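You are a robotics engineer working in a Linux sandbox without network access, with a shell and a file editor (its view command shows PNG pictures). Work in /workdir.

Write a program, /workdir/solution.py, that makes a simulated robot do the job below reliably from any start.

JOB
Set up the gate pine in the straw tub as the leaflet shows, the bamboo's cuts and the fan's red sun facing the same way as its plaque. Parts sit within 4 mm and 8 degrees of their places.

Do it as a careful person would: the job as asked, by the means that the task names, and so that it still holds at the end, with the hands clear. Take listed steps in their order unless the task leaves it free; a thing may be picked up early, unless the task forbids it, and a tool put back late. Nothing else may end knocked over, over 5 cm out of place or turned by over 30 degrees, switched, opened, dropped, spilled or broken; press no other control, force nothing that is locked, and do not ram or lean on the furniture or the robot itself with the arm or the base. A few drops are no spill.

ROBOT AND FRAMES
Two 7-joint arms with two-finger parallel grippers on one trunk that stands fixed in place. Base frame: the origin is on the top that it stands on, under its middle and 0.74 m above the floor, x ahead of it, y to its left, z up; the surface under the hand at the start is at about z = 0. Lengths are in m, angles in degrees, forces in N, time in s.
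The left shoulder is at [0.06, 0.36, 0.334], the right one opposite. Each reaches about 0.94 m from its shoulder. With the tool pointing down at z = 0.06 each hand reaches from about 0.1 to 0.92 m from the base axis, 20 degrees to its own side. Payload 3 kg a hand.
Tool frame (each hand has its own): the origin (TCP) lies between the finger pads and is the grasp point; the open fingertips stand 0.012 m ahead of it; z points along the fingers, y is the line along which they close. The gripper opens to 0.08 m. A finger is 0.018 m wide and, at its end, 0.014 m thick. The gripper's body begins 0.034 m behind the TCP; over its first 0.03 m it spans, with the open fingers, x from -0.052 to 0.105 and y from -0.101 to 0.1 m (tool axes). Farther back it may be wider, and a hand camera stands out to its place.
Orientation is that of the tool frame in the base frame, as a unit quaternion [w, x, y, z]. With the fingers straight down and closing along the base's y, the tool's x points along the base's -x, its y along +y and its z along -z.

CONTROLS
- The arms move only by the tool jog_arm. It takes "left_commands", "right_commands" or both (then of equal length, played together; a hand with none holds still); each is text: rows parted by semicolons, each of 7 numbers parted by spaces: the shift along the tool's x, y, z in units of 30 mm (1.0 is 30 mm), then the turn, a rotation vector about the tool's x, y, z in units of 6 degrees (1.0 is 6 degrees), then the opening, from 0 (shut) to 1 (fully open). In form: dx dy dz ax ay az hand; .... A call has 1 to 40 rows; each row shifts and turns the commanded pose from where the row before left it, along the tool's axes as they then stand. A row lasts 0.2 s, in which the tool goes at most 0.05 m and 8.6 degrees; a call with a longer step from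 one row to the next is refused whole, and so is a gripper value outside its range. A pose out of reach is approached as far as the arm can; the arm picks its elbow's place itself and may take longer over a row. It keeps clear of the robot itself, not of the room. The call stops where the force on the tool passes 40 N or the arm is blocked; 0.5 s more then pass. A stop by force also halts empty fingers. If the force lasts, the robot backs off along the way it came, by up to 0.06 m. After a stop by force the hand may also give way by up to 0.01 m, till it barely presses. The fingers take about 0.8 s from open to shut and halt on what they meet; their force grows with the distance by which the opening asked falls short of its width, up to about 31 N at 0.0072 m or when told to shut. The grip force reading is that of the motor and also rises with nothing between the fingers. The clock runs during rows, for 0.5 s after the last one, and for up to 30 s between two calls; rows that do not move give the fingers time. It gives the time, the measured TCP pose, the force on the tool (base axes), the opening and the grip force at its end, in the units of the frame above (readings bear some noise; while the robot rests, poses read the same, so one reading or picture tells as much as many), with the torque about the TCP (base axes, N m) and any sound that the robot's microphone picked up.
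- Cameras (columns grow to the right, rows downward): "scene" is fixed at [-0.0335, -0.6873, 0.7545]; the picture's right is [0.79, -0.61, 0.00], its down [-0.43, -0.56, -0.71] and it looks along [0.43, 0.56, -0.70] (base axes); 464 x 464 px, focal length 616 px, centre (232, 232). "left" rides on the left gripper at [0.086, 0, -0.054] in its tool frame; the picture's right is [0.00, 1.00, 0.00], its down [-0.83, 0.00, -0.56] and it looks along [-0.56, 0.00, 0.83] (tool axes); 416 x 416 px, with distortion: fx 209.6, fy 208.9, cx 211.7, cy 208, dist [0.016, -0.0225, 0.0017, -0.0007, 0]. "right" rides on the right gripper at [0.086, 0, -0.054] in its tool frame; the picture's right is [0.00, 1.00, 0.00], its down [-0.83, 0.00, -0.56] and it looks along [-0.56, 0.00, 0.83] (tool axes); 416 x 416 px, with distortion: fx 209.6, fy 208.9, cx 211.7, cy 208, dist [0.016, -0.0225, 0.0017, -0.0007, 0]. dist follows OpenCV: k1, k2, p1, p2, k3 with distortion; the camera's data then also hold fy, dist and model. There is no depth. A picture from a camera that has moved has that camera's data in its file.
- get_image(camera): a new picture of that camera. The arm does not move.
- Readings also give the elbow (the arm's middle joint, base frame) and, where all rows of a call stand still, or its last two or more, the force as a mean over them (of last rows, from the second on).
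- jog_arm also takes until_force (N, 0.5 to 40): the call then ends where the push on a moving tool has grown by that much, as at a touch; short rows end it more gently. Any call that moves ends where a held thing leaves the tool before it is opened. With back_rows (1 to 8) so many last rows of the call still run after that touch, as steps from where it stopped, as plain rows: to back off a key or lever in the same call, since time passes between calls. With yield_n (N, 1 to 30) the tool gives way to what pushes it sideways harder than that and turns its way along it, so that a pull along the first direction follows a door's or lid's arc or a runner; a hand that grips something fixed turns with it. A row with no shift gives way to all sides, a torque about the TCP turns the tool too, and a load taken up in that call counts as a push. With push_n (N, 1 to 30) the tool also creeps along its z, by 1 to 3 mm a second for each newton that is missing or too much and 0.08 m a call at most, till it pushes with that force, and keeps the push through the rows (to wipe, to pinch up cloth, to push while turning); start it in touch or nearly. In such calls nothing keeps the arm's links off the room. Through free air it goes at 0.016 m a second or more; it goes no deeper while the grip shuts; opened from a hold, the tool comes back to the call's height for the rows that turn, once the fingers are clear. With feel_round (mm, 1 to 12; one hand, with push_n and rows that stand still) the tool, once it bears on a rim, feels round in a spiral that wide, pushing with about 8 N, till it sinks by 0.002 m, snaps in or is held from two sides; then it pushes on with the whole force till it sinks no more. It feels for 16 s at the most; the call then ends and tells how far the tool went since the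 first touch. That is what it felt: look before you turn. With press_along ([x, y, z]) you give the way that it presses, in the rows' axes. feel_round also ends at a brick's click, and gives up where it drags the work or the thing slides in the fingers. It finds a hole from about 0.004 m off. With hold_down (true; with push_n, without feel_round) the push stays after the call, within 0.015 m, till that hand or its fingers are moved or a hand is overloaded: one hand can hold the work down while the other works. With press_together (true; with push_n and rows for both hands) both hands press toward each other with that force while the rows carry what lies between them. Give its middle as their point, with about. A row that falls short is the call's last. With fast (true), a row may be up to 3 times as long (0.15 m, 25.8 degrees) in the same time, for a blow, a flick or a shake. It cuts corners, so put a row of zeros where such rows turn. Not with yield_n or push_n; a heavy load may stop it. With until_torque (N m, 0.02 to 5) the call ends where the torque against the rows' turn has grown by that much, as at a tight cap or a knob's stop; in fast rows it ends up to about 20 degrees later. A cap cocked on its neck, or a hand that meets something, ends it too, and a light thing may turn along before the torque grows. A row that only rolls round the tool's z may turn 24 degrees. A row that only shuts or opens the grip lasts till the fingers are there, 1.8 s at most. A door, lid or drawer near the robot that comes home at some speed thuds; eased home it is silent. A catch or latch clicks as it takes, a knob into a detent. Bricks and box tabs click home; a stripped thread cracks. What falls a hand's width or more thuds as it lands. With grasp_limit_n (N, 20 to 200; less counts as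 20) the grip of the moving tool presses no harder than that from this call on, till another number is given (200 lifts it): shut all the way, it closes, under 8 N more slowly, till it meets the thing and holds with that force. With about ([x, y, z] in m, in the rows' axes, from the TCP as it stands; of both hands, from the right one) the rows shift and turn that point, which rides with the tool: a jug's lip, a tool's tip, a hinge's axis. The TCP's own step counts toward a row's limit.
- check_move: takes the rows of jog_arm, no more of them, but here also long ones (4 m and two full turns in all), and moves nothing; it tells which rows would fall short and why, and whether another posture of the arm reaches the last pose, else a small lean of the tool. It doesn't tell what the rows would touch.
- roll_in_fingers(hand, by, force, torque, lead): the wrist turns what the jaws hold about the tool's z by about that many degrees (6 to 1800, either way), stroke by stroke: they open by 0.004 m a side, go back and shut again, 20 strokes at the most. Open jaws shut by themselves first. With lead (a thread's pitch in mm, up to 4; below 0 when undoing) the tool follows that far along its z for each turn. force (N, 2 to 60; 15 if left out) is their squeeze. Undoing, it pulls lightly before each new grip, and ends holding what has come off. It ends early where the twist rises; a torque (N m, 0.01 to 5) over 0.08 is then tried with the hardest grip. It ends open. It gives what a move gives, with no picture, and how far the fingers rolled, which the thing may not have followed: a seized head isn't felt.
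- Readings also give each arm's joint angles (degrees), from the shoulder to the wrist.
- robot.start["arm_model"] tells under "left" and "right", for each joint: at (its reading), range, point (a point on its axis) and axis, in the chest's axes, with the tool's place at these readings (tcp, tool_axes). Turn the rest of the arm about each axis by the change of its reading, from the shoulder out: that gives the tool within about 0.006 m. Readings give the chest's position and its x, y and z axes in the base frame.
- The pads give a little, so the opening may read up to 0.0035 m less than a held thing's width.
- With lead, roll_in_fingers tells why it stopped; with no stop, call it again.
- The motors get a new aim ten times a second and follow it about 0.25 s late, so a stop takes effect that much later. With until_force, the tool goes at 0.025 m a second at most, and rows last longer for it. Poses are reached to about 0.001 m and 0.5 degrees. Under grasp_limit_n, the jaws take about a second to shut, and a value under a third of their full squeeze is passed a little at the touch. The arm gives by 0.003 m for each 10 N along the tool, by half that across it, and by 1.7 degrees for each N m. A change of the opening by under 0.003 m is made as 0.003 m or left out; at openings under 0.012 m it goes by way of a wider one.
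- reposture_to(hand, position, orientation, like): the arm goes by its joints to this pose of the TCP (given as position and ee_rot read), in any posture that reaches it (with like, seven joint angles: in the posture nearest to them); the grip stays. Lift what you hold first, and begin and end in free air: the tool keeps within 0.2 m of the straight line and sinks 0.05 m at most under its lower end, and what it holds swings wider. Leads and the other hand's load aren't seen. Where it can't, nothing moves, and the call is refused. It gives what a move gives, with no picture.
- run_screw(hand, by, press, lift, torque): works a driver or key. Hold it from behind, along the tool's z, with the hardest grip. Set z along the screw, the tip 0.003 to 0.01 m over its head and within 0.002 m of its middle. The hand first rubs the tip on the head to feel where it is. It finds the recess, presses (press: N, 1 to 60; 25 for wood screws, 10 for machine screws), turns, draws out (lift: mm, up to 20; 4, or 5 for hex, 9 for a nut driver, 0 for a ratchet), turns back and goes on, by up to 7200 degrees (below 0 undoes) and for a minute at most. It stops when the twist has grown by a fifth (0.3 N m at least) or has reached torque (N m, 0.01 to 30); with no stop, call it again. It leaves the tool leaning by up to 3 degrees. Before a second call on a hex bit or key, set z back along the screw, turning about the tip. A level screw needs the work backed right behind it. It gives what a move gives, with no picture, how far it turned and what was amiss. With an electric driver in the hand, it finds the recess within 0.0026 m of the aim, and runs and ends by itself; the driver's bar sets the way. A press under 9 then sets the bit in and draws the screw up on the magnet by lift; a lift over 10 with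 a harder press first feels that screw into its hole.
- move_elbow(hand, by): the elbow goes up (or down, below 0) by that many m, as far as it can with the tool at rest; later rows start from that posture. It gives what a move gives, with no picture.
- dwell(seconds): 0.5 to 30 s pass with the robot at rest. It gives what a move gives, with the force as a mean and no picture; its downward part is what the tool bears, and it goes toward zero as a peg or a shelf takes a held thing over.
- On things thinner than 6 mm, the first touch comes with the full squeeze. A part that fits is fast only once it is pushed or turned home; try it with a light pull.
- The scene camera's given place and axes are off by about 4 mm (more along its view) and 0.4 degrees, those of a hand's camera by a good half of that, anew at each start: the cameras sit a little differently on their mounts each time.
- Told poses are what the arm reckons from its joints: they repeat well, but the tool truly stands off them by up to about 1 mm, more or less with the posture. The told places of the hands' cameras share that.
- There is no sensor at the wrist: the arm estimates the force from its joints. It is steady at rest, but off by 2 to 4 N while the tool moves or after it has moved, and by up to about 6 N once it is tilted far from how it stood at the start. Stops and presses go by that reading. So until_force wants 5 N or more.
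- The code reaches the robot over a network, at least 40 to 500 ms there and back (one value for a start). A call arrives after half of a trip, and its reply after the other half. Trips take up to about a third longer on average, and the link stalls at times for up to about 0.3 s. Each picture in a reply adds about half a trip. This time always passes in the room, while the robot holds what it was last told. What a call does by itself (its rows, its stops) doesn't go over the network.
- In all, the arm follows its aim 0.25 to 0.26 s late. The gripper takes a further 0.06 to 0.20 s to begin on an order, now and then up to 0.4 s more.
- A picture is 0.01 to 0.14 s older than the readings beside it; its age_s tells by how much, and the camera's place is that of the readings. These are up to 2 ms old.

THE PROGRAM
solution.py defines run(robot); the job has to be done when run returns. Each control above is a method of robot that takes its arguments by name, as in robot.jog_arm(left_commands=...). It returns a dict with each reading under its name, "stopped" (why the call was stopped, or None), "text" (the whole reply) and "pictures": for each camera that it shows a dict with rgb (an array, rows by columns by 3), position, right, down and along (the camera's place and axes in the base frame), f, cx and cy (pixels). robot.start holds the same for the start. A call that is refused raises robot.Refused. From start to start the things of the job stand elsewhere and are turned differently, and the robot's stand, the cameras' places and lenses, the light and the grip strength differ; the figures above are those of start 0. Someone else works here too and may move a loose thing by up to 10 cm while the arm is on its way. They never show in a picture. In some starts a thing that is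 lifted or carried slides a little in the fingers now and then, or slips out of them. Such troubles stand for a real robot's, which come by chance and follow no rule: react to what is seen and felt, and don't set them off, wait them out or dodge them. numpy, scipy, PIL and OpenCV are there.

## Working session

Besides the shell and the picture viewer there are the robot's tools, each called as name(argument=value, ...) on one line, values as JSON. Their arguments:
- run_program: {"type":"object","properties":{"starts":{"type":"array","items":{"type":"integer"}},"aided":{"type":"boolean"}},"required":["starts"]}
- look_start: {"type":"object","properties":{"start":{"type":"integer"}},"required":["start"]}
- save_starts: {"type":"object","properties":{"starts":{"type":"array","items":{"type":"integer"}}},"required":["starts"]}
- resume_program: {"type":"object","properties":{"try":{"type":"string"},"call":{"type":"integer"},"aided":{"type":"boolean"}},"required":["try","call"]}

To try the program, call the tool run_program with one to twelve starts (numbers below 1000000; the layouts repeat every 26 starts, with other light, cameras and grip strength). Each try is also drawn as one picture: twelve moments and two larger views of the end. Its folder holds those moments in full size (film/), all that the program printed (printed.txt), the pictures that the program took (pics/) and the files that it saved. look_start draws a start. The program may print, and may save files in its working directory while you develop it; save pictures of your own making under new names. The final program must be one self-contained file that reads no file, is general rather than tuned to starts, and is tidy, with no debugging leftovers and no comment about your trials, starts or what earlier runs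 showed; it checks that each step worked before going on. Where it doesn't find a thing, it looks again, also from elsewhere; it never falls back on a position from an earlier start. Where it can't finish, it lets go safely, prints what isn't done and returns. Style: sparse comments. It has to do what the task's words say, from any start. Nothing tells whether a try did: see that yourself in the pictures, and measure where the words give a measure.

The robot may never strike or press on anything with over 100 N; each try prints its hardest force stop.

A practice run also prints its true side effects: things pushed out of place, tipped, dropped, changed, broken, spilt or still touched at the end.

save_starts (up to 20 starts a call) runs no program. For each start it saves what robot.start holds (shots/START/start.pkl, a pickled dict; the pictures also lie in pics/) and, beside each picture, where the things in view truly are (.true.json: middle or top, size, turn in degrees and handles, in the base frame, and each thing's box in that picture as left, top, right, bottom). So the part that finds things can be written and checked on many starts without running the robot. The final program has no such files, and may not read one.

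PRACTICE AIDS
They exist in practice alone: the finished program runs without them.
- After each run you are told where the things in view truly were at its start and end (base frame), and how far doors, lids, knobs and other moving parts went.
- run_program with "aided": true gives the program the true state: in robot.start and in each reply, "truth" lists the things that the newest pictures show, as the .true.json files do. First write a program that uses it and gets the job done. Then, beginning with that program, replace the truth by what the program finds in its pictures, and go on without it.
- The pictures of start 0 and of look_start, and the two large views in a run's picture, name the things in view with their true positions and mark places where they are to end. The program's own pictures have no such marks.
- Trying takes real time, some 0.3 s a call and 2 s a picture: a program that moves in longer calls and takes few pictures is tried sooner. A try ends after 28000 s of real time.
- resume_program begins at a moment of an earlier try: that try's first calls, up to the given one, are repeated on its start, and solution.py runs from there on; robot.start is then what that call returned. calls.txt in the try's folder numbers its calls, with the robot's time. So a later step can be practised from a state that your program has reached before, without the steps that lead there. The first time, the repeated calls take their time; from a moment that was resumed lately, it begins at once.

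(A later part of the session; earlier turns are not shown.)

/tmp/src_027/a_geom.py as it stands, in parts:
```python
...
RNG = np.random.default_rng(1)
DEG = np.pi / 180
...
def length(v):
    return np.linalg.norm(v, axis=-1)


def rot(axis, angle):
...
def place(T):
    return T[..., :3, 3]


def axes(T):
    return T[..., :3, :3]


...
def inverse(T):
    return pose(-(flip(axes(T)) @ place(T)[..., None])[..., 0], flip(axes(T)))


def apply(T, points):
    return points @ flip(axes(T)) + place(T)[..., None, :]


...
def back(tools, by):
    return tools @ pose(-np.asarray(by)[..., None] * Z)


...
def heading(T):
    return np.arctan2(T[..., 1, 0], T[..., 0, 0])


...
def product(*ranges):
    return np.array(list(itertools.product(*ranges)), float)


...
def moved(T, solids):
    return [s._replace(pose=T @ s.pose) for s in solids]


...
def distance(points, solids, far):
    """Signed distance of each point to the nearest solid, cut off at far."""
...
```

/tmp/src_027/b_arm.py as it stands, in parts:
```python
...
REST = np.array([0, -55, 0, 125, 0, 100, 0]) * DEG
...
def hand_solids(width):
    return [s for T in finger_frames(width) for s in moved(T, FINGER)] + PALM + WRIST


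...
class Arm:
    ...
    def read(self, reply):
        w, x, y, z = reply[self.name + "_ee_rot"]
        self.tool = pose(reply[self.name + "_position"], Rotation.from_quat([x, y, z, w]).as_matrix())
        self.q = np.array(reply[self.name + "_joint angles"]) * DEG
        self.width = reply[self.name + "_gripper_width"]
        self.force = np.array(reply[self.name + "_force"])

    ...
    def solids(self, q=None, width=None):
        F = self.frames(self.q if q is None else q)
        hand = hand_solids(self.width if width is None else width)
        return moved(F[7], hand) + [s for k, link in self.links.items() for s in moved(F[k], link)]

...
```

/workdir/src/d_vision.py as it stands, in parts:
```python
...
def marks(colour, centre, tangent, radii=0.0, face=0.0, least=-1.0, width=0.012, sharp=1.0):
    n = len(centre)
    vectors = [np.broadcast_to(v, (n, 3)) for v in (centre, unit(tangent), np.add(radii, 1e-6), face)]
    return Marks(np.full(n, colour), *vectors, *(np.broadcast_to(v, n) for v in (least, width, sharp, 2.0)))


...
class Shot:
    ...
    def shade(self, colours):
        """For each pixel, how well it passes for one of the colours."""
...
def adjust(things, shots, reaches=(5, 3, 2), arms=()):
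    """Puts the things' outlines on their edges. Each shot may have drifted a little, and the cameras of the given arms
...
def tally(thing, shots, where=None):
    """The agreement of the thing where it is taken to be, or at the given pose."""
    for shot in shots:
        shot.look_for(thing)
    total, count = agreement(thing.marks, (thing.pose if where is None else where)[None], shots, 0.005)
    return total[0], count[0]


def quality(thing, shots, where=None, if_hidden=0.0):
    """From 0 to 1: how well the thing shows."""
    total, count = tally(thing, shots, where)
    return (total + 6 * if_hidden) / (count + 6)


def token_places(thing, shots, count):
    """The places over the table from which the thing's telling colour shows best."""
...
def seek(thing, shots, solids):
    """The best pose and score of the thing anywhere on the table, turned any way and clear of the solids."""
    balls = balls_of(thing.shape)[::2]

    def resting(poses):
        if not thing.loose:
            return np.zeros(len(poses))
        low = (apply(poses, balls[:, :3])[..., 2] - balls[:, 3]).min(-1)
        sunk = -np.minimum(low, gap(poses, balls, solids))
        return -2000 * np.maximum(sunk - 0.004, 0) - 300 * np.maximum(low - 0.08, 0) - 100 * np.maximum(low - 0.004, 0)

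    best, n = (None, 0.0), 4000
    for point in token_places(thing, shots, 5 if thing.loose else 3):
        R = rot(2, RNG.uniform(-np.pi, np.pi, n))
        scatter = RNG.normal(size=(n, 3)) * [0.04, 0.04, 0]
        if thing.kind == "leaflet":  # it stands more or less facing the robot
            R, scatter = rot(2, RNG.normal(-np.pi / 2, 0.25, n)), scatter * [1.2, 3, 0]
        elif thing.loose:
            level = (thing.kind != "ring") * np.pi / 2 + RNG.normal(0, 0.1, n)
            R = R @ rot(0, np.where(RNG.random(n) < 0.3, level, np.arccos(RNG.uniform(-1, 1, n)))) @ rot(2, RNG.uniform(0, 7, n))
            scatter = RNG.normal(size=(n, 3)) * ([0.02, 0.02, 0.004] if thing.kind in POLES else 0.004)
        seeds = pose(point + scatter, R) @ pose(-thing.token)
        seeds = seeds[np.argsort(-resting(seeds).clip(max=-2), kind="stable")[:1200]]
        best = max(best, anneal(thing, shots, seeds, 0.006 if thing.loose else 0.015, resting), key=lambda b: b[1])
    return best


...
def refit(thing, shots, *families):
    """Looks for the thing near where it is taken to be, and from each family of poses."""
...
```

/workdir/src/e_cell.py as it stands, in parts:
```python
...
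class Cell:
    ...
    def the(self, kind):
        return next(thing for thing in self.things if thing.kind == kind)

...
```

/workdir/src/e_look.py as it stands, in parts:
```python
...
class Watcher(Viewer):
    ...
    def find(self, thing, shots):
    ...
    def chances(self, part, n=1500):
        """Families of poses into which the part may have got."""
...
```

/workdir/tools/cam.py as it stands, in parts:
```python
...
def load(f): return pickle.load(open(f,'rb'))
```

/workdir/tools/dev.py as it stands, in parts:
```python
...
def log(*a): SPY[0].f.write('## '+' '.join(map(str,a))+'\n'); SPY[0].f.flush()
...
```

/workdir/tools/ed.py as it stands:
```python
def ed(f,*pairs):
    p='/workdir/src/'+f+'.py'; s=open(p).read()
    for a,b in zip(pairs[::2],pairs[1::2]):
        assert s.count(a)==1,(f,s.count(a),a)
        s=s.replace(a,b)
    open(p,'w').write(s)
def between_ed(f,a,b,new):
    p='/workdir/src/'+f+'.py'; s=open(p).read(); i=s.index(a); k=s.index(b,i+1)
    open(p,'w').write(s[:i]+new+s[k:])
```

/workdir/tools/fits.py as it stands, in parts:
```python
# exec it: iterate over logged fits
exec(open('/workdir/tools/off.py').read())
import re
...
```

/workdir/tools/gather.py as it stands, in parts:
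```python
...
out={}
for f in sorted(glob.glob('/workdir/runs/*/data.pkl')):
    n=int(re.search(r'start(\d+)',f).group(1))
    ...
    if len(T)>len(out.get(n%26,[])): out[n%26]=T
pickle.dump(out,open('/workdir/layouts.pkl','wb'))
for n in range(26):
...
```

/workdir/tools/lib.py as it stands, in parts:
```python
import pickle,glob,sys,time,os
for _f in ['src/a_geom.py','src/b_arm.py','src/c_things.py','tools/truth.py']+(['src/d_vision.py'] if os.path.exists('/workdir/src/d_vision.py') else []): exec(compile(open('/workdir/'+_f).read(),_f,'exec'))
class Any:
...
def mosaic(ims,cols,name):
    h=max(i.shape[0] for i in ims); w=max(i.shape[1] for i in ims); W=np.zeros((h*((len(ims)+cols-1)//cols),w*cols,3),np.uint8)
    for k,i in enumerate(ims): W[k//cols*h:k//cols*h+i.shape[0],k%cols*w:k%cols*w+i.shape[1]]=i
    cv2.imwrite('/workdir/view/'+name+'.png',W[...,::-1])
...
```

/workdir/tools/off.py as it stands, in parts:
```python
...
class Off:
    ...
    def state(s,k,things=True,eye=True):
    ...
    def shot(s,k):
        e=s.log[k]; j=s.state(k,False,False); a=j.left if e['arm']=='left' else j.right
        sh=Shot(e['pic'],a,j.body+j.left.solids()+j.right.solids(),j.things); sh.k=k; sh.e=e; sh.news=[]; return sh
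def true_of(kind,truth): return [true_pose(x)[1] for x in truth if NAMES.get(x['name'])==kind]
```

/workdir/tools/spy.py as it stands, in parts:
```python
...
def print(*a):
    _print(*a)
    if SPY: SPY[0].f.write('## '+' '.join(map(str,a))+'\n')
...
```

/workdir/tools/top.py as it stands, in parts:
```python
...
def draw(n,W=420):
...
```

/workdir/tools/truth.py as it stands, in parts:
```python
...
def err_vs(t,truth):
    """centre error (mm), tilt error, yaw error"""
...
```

View /workdir/view/a203.png

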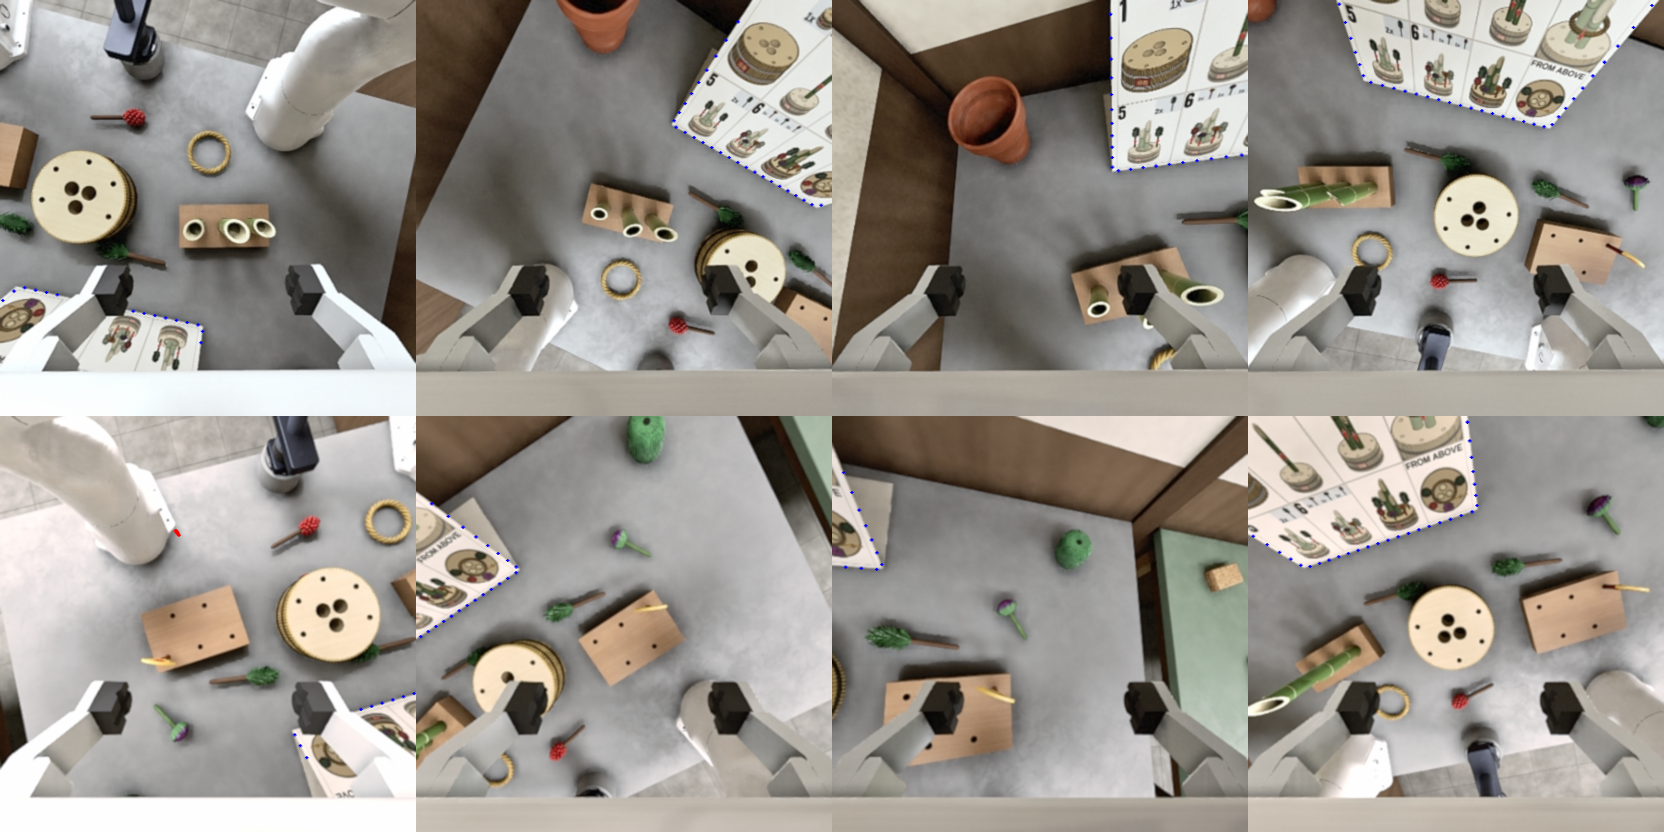

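```bash
cd /workdir; cat > /tmp/t1.py <<'EOF'
exec(open('/workdir/tools/off.py').read())
o=Off('029_start203')
shots=[o.shot(k) for k in range(8)]; j=o.state(0)
j.tub.pose=true_of('tub',o.log[8]['truth'])[0]; j.tub.lost=False
L=j.the('leaflet'); T=true_of('leaflet',o.log[8]['truth'])[0]
print([tally(L,[s],T) for s in shots]); print(token_places(L,shots,5))
for i in range(4):
    t=time.time(); b=seek(L,shots,[]); print(place(b[0]).round(3),b[1],time.time()-t)
mosaic([np.repeat((s.shade('paper')*255).astype(np.uint8)[...,None],3,2)[::2,::2] for s in shots],4,'a203')
import pickle
lay=pickle.load(open('/workdir/layouts.pkl','rb'))
print([(k,np.round(true_of('leaflet',v)[0][:2,3],2).tolist(),round(heading(true_of('leaflet',v)[0])/DEG)) for k,v in sorted(lay.items()) if true_of('leaflet',v)])
EOF
python3 /tmp/t1.py
```

```text
[(np.float32(15.039564), np.float64(16.0)), (np.float32(23.722832), np.float64(27.0)), (np.float32(14.595884), np.float64(21.0)), (np.float32(26.008177), np.float64(32.0)), (np.float32(7.9420123), np.float64(10.0)), (np.float32(9.038335), np.float64(21.0)), (np.float32(8.009041), np.float64(11.0)), (np.float32(22.356972), np.float64(29.0))]
[array([ 0.077, -0.136,  0.1  ], dtype=float32), array([0.091, 0.144, 0.1  ], dtype=float32), array([ 0.231, -0.479,  0.1  ], dtype=float32), array([0.595, 0.179, 0.1  ], dtype=float32), array([0.112, 0.277, 0.1  ], dtype=float32)]
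[ 0.138 -0.047  0.   ] 8.376291656494141 1.1592698097229004
[ 0.138 -0.047  0.   ] 8.37355079650879 1.1591079235076904
[0.163 0.47  0.   ] 8.390745544433594 1.1417312622070312
[ 0.138 -0.047  0.   ] 8.374979400634766 1.1709752082824707
[(0, [0.65, 0.12], -84), (1, [0.68, 0.03], -89), (2, [0.69, 0.02], -90), (3, [0.65, 0.25], -91), (4, [0.67, -0.0], -86), (5, [0.57, -0.0], -89), (6, [0.64, -0.03], -80), (7, [0.66, 0.1], -91), (8, [0.66, 0.01], -93), (9, [0.66, 0.28], -83), (10, [0.66, 0.12], -86), (11, [0.65, 0.01], -92), (12, [0.64, -0.02], -91), (13, [0.65, 0.06], -86), (14, [0.65, 0.08], -94), (15, [0.62, 0.23], -86), (16, [0.66, -0.02], -84), (17, [0.6, -0.01], -91), (18, [0.59, 0.11], -88), (19, [0.64, 0.01], -94), (20, [0.58, 0.07], -89), (21, [0.67, 0.09], -88), (22, [0.65, 0.02], -89), (23, [0.68, 0.06], -89), (24, [0.56, 0.05], -92), (25, [0.63, -0.12], -86)]
```

View /workdir/view/a203.png

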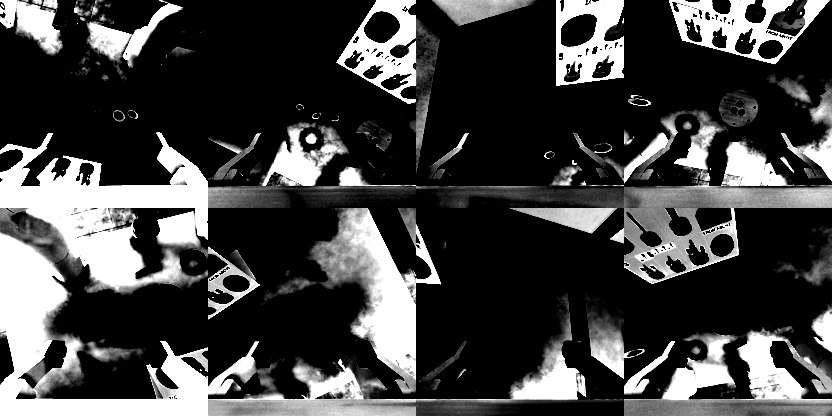

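```bash
cd /workdir; cat > /tmp/e1.py <<'EOF'
exec(open('/workdir/tools/ed.py').read())
ed('d_vision','''    for point in token_places(thing, shots, 5 if thing.loose else 3):
        R = rot(2, RNG.uniform(-np.pi, np.pi, n))
        scatter = RNG.normal(size=(n, 3)) * [0.04, 0.04, 0]
        if thing.kind == "leaflet":  # it stands more or less facing the robot
            R, scatter = rot(2, RNG.normal(-np.pi / 2, 0.25, n)), scatter * [1.2, 3, 0]
''','''    everywhere = product((0.45, 0.55, 0.65), (-0.3, -0.1, 0.1, 0.3), [thing.token[2]])
    for point in everywhere if thing.kind == "leaflet" else token_places(thing, shots, 5):
        R = rot(2, RNG.uniform(-np.pi, np.pi, n))
        scatter = RNG.normal(size=(n, 3)) * [0.04, 0.04, 0]
        if thing.kind == "leaflet":  # it faces the robot, and its white is too like the table's grey to lead to it
            R, scatter = rot(2, RNG.normal(-np.pi / 2, 0.25, n)), scatter * [1.2, 2.5, 0]
''')
EOF
python3 /tmp/e1.py; ls runs/*/data.pkl | wc -l; ls -d runs/02[5-9]* | wc -l; du -sh runs; df -h /workdir | tail -1
cat > tools/bench4.py <<'EOF'
exec(open('/workdir/tools/off.py').read())
runs=[r.split('/')[-2] for r in sorted(glob.glob('/workdir/runs/*/data.pkl')) if r.split('/')[-2][:3]>=sys.argv[1]][int(sys.argv[2])::2]
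for r in runs:
    o=Off(r); ks=[k for k in range(8) if 'overview' in o.log[k]['tag']]
    shots=[o.shot(k) for k in ks]; j=o.job; truth=o.log[ks[-1]]['truth']; out=[]
    fx=[t for t in j.things if not t.loose and j.find(t,shots)]
    adjust(fx,shots,arms=j.arms)
    if len(sys.argv)>3:
        for t in j.things:
            if t.loose: j.find(t,shots)
    for t in j.things:
        if t.loose and len(sys.argv)<=3: continue
        e=err_vs(t,truth) if not t.lost else None
        out.append(f"{t.kind[:6]} "+('LOST' if t.lost else '%.0f/%.2f'%(tally(t,shots)[0],quality(t,shots)))+(' e%.0f'%length(e[0])+'!!!'*int(length(e[0])>15) if e else ''))
    print(r[:3],r[9:],' | '.join(out),flush=True)
EOF
export OMP_NUM_THREADS=1; (timeout 570 python3 tools/bench4.py 027 0 > /tmp/b0.txt &  timeout 570 python3 tools/bench4.py 027 1 > /tmp/b1.txt; wait); cat /tmp/b0.txt /tmp/b1.txt | cut -c1-190
```

```text
92
56
8.1G	runs
/dev/vda        252G  9.6G   72G  12% /
027 156 tub 548/0.81 e2 | leafle 161/0.96 e3 | corner 76/0.86 | sprig  163/0.71 e2 | pole s 140/0.70 e2 | pot 37/0.68 e3 | twine 79/0.65 e7
027 158 tub 513/0.78 e2 | leafle 151/0.90 e4 | corner 74/0.90 | sprig  185/0.77 e2 | pole s 142/0.65 e2 | pot 39/0.70 e4 | twine 78/0.62 e5
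027 161 tub 660/0.90 e1 | leafle 185/0.80 e1 | corner 65/0.86 | sprig  183/0.81 e1 | pole s 127/0.67 e0 | pot 39/0.69 e3 | twine 117/0.63 e7
027 163 tub 530/0.69 e1 | leafle 160/0.94 e2 | corner 54/0.80 | sprig  173/0.75 e1 | pole s 114/0.62 e1 | pot 28/0.61 e2 | twine 105/0.67 e6
027 166 tub 656/0.83 e1 | leafle 147/0.92 e1 | corner 58/0.85 | sprig  169/0.71 e1 | pole s 128/0.66 e0 | pot 28/0.64 e2 | twine 105/0.70 e2
027 168 tub 572/0.84 e1 | leafle 167/0.91 e2 | corner 73/0.89 | sprig  174/0.74 e0 | pole s 126/0.62 e1 | pot 38/0.70 e2 | twine 82/0.65 e8
028 164 tub 608/0.77 e1 | leafle 168/0.94 e1 | corner 74/0.87 | sprig  178/0.76 e0 | pole s 134/0.66 e0 | pot 39/0.69 e3 | twine 74/0.60 e9
028 170 tub 703/0.87 e2 | leafle 160/0.92 e2 | corner 55/0.81 | sprig  189/0.81 e2 | pole s 111/0.60 e3 | pot 28/0.61 e4 | twine 99/0.63 e7
028 172 tub 584/0.75 e1 | leafle 155/0.87 e2 | corner 67/0.71 | sprig  152/0.71 e2 | pole s 148/0.65 e2 | pot 47/0.73 e5 | twine 49/0.54 e9
028 174 tub 612/0.82 e1 | leafle 158/0.78 e2 | corner 63/0.83 | sprig  183/0.76 e2 | pole s 129/0.64 e1 | pot 33/0.64 e4 | twine 72/0.60 e6
028 176 tub 590/0.78 e1 | leafle 187/0.85 e1 | corner 63/0.83 | sprig  150/0.73 e1 | pole s 137/0.68 e1 | pot 35/0.65 e3 | twine 120/0.70 e2
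028 178 tub 640/0.81 e1 | leafle 167/0.91 e2 | corner 75/0.90 | sprig  187/0.78 e1 | pole s 145/0.68 e1 | pot 39/0.72 e5 | twine 77/0.61
029 180 tub 524/0.81 e1 | leafle 192/0.80 e1 | corner 83/0.82 | sprig  162/0.80 e1 | pole s LOST | pot 61/0.72 e4 | twine 83/0.63 e5
029 183 tub 496/0.66 e1 | leafle 166/0.91 e2 | corner 55/0.88 | sprig  188/0.79 e1 | pole s 110/0.63 e2 | pot 28/0.61 e3 | twine 123/0.67 e6
027 157 tub 548/0.78 e2 | leafle 165/0.92 e1 | corner 55/0.88 | sprig  186/0.79 e2 | pole s 117/0.68 e2 | pot 30/0.67 e2 | twine 120/0.71 e2
027 159 tub 656/0.82 e1 | leafle 107/0.68 e1 | corner 44/0.86 | sprig  213/0.84 e1 | pole s 114/0.71 e1 | pot 21/0.54 e2 | twine 149/0.67 e2
027 162 tub 524/0.68 e1 | leafle 169/0.91 e1 | corner 76/0.90 | sprig  164/0.72 e1 | pole s 123/0.61 e1 | pot 37/0.67 e2 | twine 72/0.58 e8
027 165 tub 228/0.35 e1 | leafle 125/0.79 e3 | corner 59/0.68 | sprig  208/0.81 e1 | pole s 81/0.57 e3 | pot 22/0.58 | twine 143/0.69 e3
027 167 tub 513/0.74 e1 | leafle 167/0.91 e1 | corner 73/0.89 | sprig  175/0.74 e1 | pole s 118/0.58 e1 | pot 38/0.72 e3 | twine 67/0.53 e9
027 186 tub 622/0.90 e1 | leafle 166/0.94 e1 | corner 76/0.90 | sprig  162/0.76 e1 | pole s 130/0.65 e2 | pot 37/0.68 e4 | twine 79/0.64 e9
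028 169 tub 635/0.84 e2 | leafle 169/0.94 e3 | corner 74/0.88 | sprig  170/0.73 e1 | pole s 137/0.67 e1 | pot 38/0.68 e5 | twine 86/0.67 e7
028 171 tub 682/0.87 e1 | leafle 138/0.81 e2 | corner 64/0.89 | sprig  187/0.78 e2 | pole s 123/0.68 e1 | pot 30/0.66 e3 | twine 97/0.63 e6
028 173 tub 623/0.82 e1 | leafle 152/0.76 e1 | corner 78/0.90 | sprig  165/0.75 e1 | pole s 114/0.62 e1 | pot 45/0.72 e3 | twine 88/0.61 e8
028 175 tub 693/0.88 e1 | leafle 176/0.92 e1 | corner 77/0.89 | sprig  184/0.79 e1 | pole s 131/0.68 e1 | pot 38/0.68 e2 | twine 83/0.65 e8
028 177 tub 576/0.86 e1 | leafle 156/0.93 e2 | corner 76/0.87 | sprig  188/0.81 e1 | pole s 138/0.66 e2 | pot 38/0.70 e5 | twine 83/0.65 e7
028 179 tub 574/0.81 e1 | leafle 162/0.91 e2 | corner 54/0.87 | sprig  183/0.77 e1 | pole s 107/0.63 e1 | pot 27/0.61 e1 | twine 124/0.71 e0
029 181 tub 564/0.75 e2 | leafle 148/0.83 e2 | corner 73/0.77 | sprig  155/0.74 e3 | pole s 127/0.63 e2 | pot 57/0.76 e3 | twine 47/0.62 e7
029 190 tub 639/0.82 e1 | leafle 168/0.93 e3 | corner 75/0.89 | sprig  183/0.78 e0 | pole s 132/0.64 e1 | pot 39/0.70 e4 | twine 77/0.61 e7
```

```bash
cd /workdir; cat > /tmp/t1.py <<'EOF'
exec(open('/workdir/tools/off.py').read())
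o=Off('029_start198')
ims=[]
for k in (153,154,155,156,157):
    s=o.shot(k); j=o.state(k); F=j.the('fan'); ims.append(draw(s,[(F,F.pose,(255,0,0))],scale=1))
shots=[o.shot(163),o.shot(164)]; j=o.state(163); F=j.the('fan'); was=F.pose
refit(F,shots,*j.chances(F))
print([ (tally(F,[s],was),tally(F,[s])) for s in shots],quality(F,shots,was),quality(F,shots))
ims+=[draw(s,[(F,was,(255,0,0)),(F,F.pose,(0,0,255))],scale=3,crop=416) for s in shots]
mosaic(ims,4,'a198')
EOF
python3 /tmp/t1.py; grep -A12 "shot 153" runs/029_start198/spy.txt | cut -c1-250
```

```text
[((np.float32(13.486111), np.float64(31.0)), (np.float32(17.07122), np.float64(27.0))), ((np.float32(37.64737), np.float64(66.0)), (np.float32(43.129524), np.float64(55.0)))] 0.49644155409729596 0.6840993707830255
634 get_image {'camera': 'right'} shot 153
635 jog_arm {'left_commands': '12 rows', 'until_force': 8} t=1500.4 p=[0.3045, -0.1667, 0.1115] q=[9, 69, 73, 129, -130, 102, -50] w=0.0086 F=[0.6, 0.8, 0.1]  
636 get_image {'camera': 'left'} shot 154
637 get_image {'camera': 'right'} shot 155
## slippage 0.0 e[1.4, 1.1, 0.2] t0.2 y0.2
638 jog_arm {'left_commands': '2 rows'} t=1504.8 p=[0.3044, -0.1666, 0.1115] q=[9, 69, 73, 129, -130, 102, -50] w=0.0187 F=[0.4, 1.0, 0.4]  
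639 jog_arm {'left_commands': '13 rows'} t=1508.1 p=[0.2746, -0.1615, 0.1547] q=[8, 68, 80, 132, -125, 107, -50] w=0.019 F=[-0.4, 1.6, -1.6]  
640 jog_arm {'left_commands': '2 rows'} t=1509.2 p=[0.26, -0.1589, 0.18] q=[8, 67, 84, 134, -122, 109, -51] w=0.019 F=[-0.5, 0.9, 0.5]  
641 reposture_to {'hand': 'left', 'like': [7, 5, 77, 135, -96, 99, -33]} t=1512.9 p=[0.3296, -0.0804, 0.3827] q=[9, 4, 74, 136, -96, 98, -33] w=0.019 F=[-3.3, 2.3, -0.4]  
642 reposture_to {'hand': 'left', 'like': [4, -25, 38, 130, -48, 100, -16]} t=1515.0 p=[0.416, 0.2325, 0.4865] q=[3, -25, 39, 130, -48, 99, -16] w=0.019 F=[-3.7, -0.8, -0.2]  
643 reposture_to {'hand': 'left', 'like': [0, -55, 0, 125, 0, 100, 0]} t=1517.0 p=[0.3033, 0.36, 0.6037] q=[-1, -55, 0, 125, 0, 100, 0] w=0.019 F=[-0.2, 0.5, -0.5]  
644 jog_arm {'left_commands': '2 rows'} t=1518.7 p=[0.3036, 0.3599, 0.6034] q=[-1, -55, 0, 125, 0, 100, 0] w=0.0801 F=[-0.1, 0.4, -0.4]  
645 reposture_to {'hand': 'right', 'like': [0, -55, 0, 125, 0, 100, 0]} t=1521.8 p=[0.303, -0.3599, 0.6032] q=[0, -55, 0, 125, 0, 100, 0] w=0.0796 F=[0.4, 0.5, 0.9]  
```

View /workdir/view/a198.png

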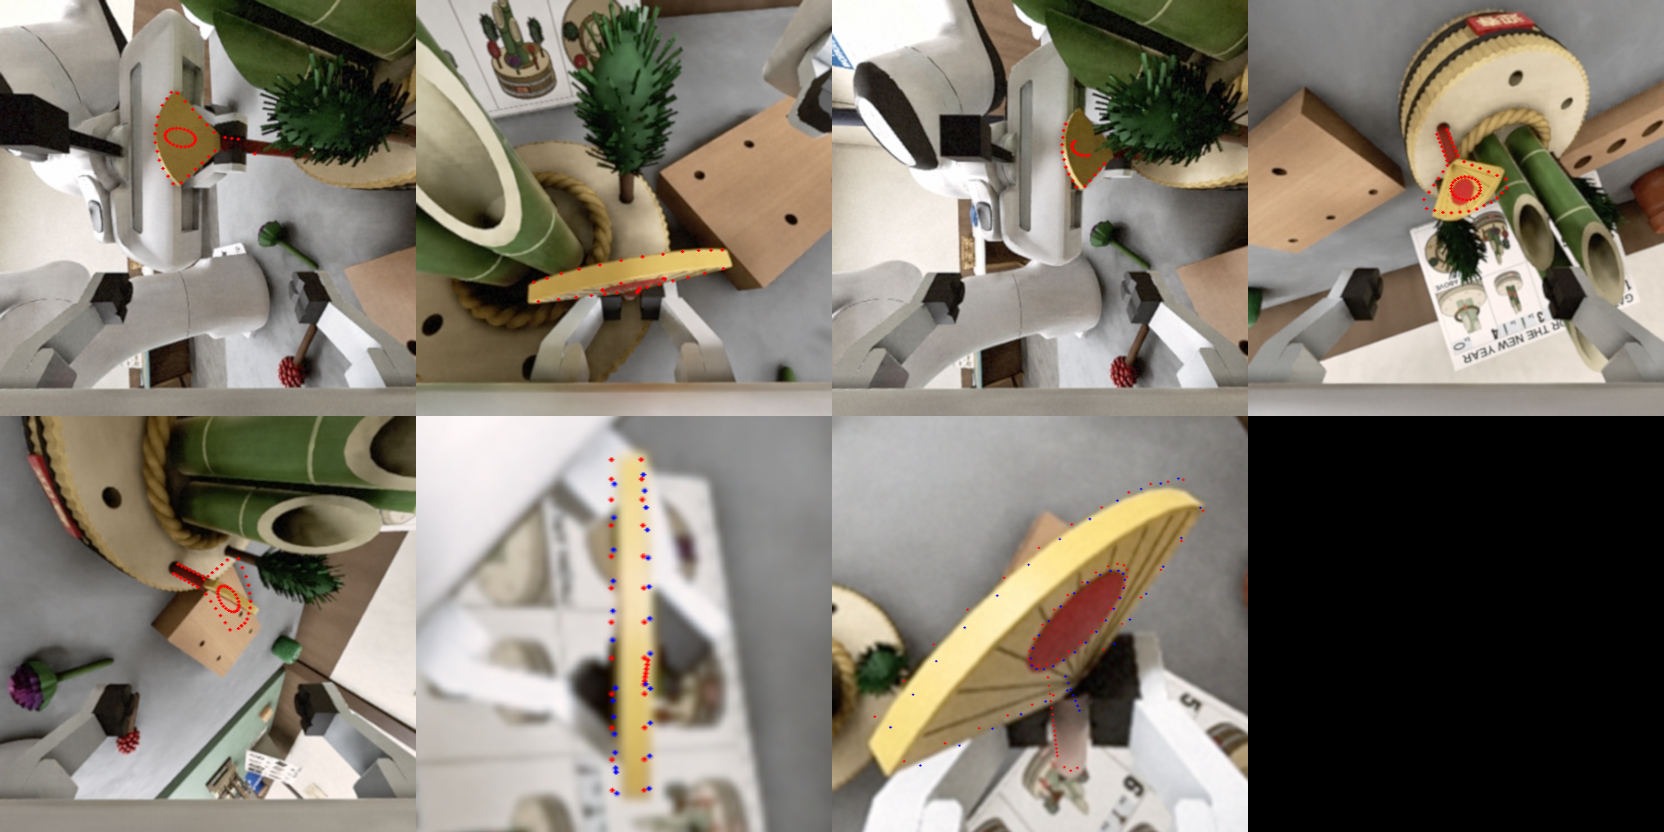

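```bash
cd /workdir; grep -B14 -A22 "shot 153" runs/029_start198/spy.txt | cut -c1-230 | sed -n '1,14p;28,40p'; cat > /tmp/t1.py <<'EOF'
exec(open('/workdir/tools/off.py').read())
o=Off('029_start198')
j=o.state(155); F=j.the('fan'); L=j.left; R=j.right
pts=apply(F.pose,F.marks.centre); pts=pts[F.marks.centre[:,2]>0.083]
qs=np.array([[9, 69, 73, 129, -130, 102, -50],[8, 68, 80, 132, -125, 107, -50],[8, 67, 84, 134, -122, 109, -51],[9, 4, 74, 136, -96, 98, -33]])*DEG
T=L.tool; print('grip',place(inverse(F.pose)@T).round(4),axes(inverse(F.pose)@T).round(2))
for w in (0.0086,0.0187):
  for by in (0,0.005,0.01,0.015,0.02,0.035):
    print(w,by,distance(pts,moved(back(T,by),hand_solids(w)),0.05).min().round(4))
for a,b in zip(qs,qs[1:]):
    print([distance(pts,L.solids(a+t*(b-a),0.019),0.1).min().round(3) for t in np.linspace(0,1,8)])
print('right',R.q/DEG,[distance(pts,R.solids(R.q+t*(REST-R.q),0.08),0.1).min().round(3) for t in np.linspace(0,1,12)])
for k in range(150,158): print(k,[(x['centre'],x['yaw'],x['tilt']) for x in o.log[k]['now'] if x['name']=='gold fan'])
EOF
python3 /tmp/t1.py; sed -n 1,75p src/b_arm.py
```

```text
623 reposture_to {'hand': 'left', 'like': [16, 28, 63, 97, -82, 101, -50]} t=1476.1 p=[0.4659, -0.1315, 0.4147] q=[18, 26, 60, 97, -80, 99, -50] w=0.0086 F=[-3.3, 0.2, 0.0]  
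624 reposture_to {'hand': 'left', 'like': [-4, 33, 90, 121, -74, 78, -42]} t=1477.9 p=[0.2857, -0.1659, 0.3058] q=[-4, 32, 90, 121, -73, 77, -42] w=0.0086 F=[0.5, 0.3, 1.2]  
625 reposture_to {'hand': 'left', 'like': [8, 65, 82, 129, -124, 105, -55]} t=1480.0 p=[0.2916, -0.1836, 0.1911] q=[8, 66, 82, 129, -125, 105, -55] w=0.0086 F=[0.7, 1.8, 0.8]  
626 get_image {'camera': 'left'} shot 150
627 reposture_to {'hand': 'right', 'like': [50, 15, -53, 140, 49, 100, -59]} t=1483.5 p=[0.368, -0.2304, 0.1968] q=[46, 14, -49, 140, 49, 99, -58] w=0.0796 F=[-0.3, 1.0, 2.5]  
628 get_image {'camera': 'right'} shot 151
629 reposture_to {'hand': 'right', 'like': [0, -55, 0, 125, 0, 100, 0]} t=1487.0 p=[0.303, -0.3596, 0.6032] q=[0, -55, 0, 125, 0, 100, 0] w=0.0796 F=[0.1, 0.0, -0.3]  
630 reposture_to {'hand': 'right', 'like': [65, 26, -71, 136, 45, 111, 80]} t=1490.2 p=[0.3576, -0.2669, 0.2065] q=[63, 24, -69, 137, 44, 110, 82] w=0.0796 F=[-3.5, 0.9, 3.1]  
631 jog_arm {'right_commands': '2 rows'} t=1491.4 p=[0.3428, -0.2547, 0.1987] q=[66, 23, -70, 140, 45, 107, 83] w=0.0796 F=[-2.6, 1.5, 2.7]  
632 get_image {'camera': 'right'} shot 152
## fit fan [151, 152, 150] ok q [0.72, 0.7, 0.55] sd [0.4, 0.38, 0.31] 0.2 e[1.3, 1.1, 0.6] t-0.2 y-0.4 tub e[1.6, 0.7, -0.5] t0.0 y-0.0
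## gauge 2.6
## plan_place left price 1.5 at [-0.0, -6.0, 74.0] lean 59 w10 again
633 jog_arm {'left_commands': '7 rows', 'until_force': 10} t=1496.7 p=[0.306, -0.1657, 0.1638] q=[5, 67, 80, 131, -127, 103, -54] w=0.0086 F=[-0.6, 1.4, 0.4]  
646 reposture_to {'hand': 'left', 'like': [22, -17, 17, 114, -20, 88, 45]} t=1524.0 p=[0.4493, 0.1243, 0.4922] q=[22, -17, 17, 114, -20, 88, 45] w=0.0801 F=[-0.9, -0.6, 0.8]  
647 reposture_to {'hand': 'left', 'like': [44, 21, 34, 103, -40, 76, 90]} t=1526.0 p=[0.3002, -0.1923, 0.2739] q=[46, 20, 32, 103, -39, 75, 89] w=0.0801 F=[-0.5, -0.5, 1.0]  
648 jog_arm {'left_commands': '5 rows'} t=1527.7 p=[0.3012, -0.1914, 0.2036] q=[48, 26, 30, 106, -43, 69, 94] w=0.0801 F=[-0.6, -2.1, 0.9]  
649 get_image {'camera': 'left'} shot 156
650 jog_arm {'left_commands': '6 rows'} t=1530.3 p=[0.3006, -0.1913, 0.2844] q=[47, 19, 31, 103, -38, 76, 88] w=0.0801 F=[-0.7, -0.1, 0.1]  
651 reposture_to {'hand': 'left', 'like': [3, -25, 39, 130, -48, 99, -16]} t=1533.8 p=[0.4155, 0.2327, 0.4871] q=[4, -25, 38, 130, -48, 99, -17] w=0.0801 F=[-2.8, -1.0, -0.4]  
652 reposture_to {'hand': 'left', 'like': [9, 4, 74, 136, -96, 98, -33]} t=1535.8 p=[0.3297, -0.0798, 0.3825] q=[12, 3, 72, 136, -95, 98, -33] w=0.0801 F=[-3.1, 2.2, 0.5]  
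653 reposture_to {'hand': 'left', 'like': [50, 16, 28, 128, -77, 46, 39]} t=1538.4 p=[0.2518, -0.1783, 0.1834] q=[49, 16, 29, 128, -77, 46, 39] w=0.0801 F=[0.8, 1.2, 1.3]  
654 get_image {'camera': 'left'} shot 157
## fit fan [156, 157] ok q [0.87, 0.75] sd [0.65, 0.58, 0.28] 0.4 e[1.2, 2.2, -0.4] t-0.7 y-0.5 tub e[1.2, 1.7, -0.5] t0.0 y-0.1
grip [-0.0002 -0.0059  0.0738] [[ 0.08  0.99  0.14]
 [ 0.51 -0.16  0.85]
 [ 0.86  0.01 -0.51]]
0.0086 0 0.0039
0.0086 0.005 0.0039
0.0086 0.01 0.0039
0.0086 0.015 0.0039
0.0086 0.02 0.0049
0.0086 0.035 0.0165
0.0187 0 0.0049
0.0187 0.005 0.0049
0.0187 0.01 0.0049
0.0187 0.015 0.0049
0.0187 0.02 0.0058
0.0187 0.035 0.0165
[np.float32(0.006), np.float32(0.003), np.float32(0.001), np.float32(0.001), np.float32(0.002), np.float32(0.005), np.float32(0.009), np.float32(0.013)]
[np.float32(0.013), np.float32(0.018), np.float32(0.022), np.float32(0.026), np.float32(0.031), np.float32(0.035), np.float32(0.04), np.float32(0.045)]
[np.float32(0.045), np.float32(0.041), np.float32(0.051), np.float32(0.077), np.float32(0.086), np.float32(0.1), np.float32(0.1), np.float32(0.1)]
right [ 65.7  22.8 -69.5 139.4  44.6 107.4  82.4] [np.float32(0.065), np.float32(0.069), np.float32(0.084), np.float32(0.1), np.float32(0.1), np.float32(0.1), np.float32(0.1), np.float32(0.1), np.float32(0.1), np.float32(0.1), np.float32(0.1), np.float32(0.1)]
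150 [([0.297, -0.184, 0.179], -90.0, 1)]
151 [([0.297, -0.184, 0.18], -90.0, 1)]
152 [([0.297, -0.185, 0.179], -90.0, 1)]
153 [([0.311, -0.167, 0.153], -90.0, 0)]
154 [([0.309, -0.168, 0.1], -90.0, 0)]
155 [([0.309, -0.168, 0.1], -90.0, 0)]
156 [([0.311, -0.169, 0.093], -50.0, 3)]
157 [([0.311, -0.169, 0.093], -50.0, 3)]
# ---------------------------------------------------------------- the arms

JOINT_OFFSETS = np.array([[0, 0, 0], [0, 0, 0], [0, 0, 0], [0.0825, 0, 0.316],
                          [-0.0825, 0, 0.384], [0, 0, 0], [-0.088, 0, 0]])
WRIST_TO_TCP = 0.207
JOINT_WEIGHTS = np.array([1.0, 1.0, 0.8, 0.8, 0.5, 0.5, 0.3])
REST = np.array([0, -55, 0, 125, 0, 100, 0]) * DEG
OPEN, EMPTY, PADS = 0.08, 0.0008, 0.0015
REAR = -0.14
PALM = [box((-0.024, 0.024), (-0.102, 0.102), (-0.1, -0.033)),
        box((-0.053, -0.02), (-0.018, 0.018), (-0.087, -0.04)),
        rod((0.093, 0, -0.092), (0.093, 0, -0.046), 0.021),
        rod((0.02, 0, -0.098), (0.085, 0, -0.072), 0.012)]
WRIST = [column(0.047, -0.285, -0.09), rod((0, -0.09, -0.125), (0, 0.09, -0.125), 0.032)]
FINGER = [box((-0.009, 0.009), (0, 0.014), (-0.008, 0.012)), rod((0, 0.0115, -0.008), (0, 0.018, -0.04), 0.0115)]
FINGER_BALLS, BODY_BALLS = balls_of(FINGER), balls_of(PALM + WRIST)


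def finger_frames(width):
    return [spin(turn) @ pose(np.minimum(width, OPEN)[..., None] / 2 * Y) for turn in (0, np.pi)]


def hand_solids(width):
    return [s for T in finger_frames(width) for s in moved(T, FINGER)] + PALM + WRIST


def hand_balls(width):
    return balls_of(hand_solids(width))


def hand_gap(tools, widths, solids):
    rooms = [gap(tools @ T, FINGER_BALLS, solids) for T in finger_frames(widths)]
    return np.min(rooms + [gap(tools, BODY_BALLS, solids)], axis=0)


class Arm:
    """Kinematics, shape and last known state of one arm."""

    def __init__(self, name, start):
        model = start["arm_model"][name]
        self.name = name
        self.side = side = 1 if name == "right" else -1
        self.shoulder = np.array(start["chest position"]) + model["point"][0]
        self.limits = np.array(model["range"]).T * DEG
        self.links = {
            0: [rod((0, -0.12, 0), (0, 0.12, 0), 0.074)],
            2: [rod((0, 0, 0.03), (0, 0, 0.28), 0.066), rod((0, 0, 0.2), (0.0825, 0, 0.316), 0.064)],
            3: [rod((0, -0.115, 0), (0, 0.115, 0), 0.062), rod((0, 0, 0), (-0.0825, 0, 0.11), 0.064),
                rod((-0.0825, 0, 0.02), (-0.0825, 0, 0.13), 0.06)],
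            4: [rod((0, 0, -0.3), (0, 0, -0.17), 0.06), rod((0, side * 0.04, -0.2), (0, side * 0.08, 0), 0.045),
                rod((0, -side * 0.05, 0), (0, side * 0.13, 0), 0.056)],
            5: [rod((0, 0, 0), (-0.1, 0, 0), 0.052)]}
        self.link_balls = {k: balls_of(solids) for k, solids in self.links.items()}
        foot = pose(self.shoulder * [1, 1, 0])
        self.base = moved(foot, [column(0.072, 0, 0.16), column(0.068, 0.16, 0.34),
                                 box((-0.155, 0.025), (-0.095, 0.095), (0, 0.03)),
                                 box((-0.15, 0), (-0.07, 0.07), (0, 0.12))])
        self.guard = self.base + moved(foot, [column(0.098, 0, 0.14)])  # the robot keeps the other hand out of this
        self.held = None
        self.grip, self.span = np.eye(4), 0.0
        self.reserved, self.failed, self.trail = [], [], []
        self.opening = 1.0
        self.eye, self.gain = np.eye(4), None
        self.read(start)

    def read(self, reply):
        w, x, y, z = reply[self.name + "_ee_rot"]
        self.tool = pose(reply[self.name + "_position"], Rotation.from_quat([x, y, z, w]).as_matrix())
        self.q = np.array(reply[self.name + "_joint angles"]) * DEG
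        self.width = reply[self.name + "_gripper_width"]
        self.force = np.array(reply[self.name + "_force"])

    def frames(self, q):
        """The seven link frames and the tool's."""
        T, out = pose(self.shoulder), []
```

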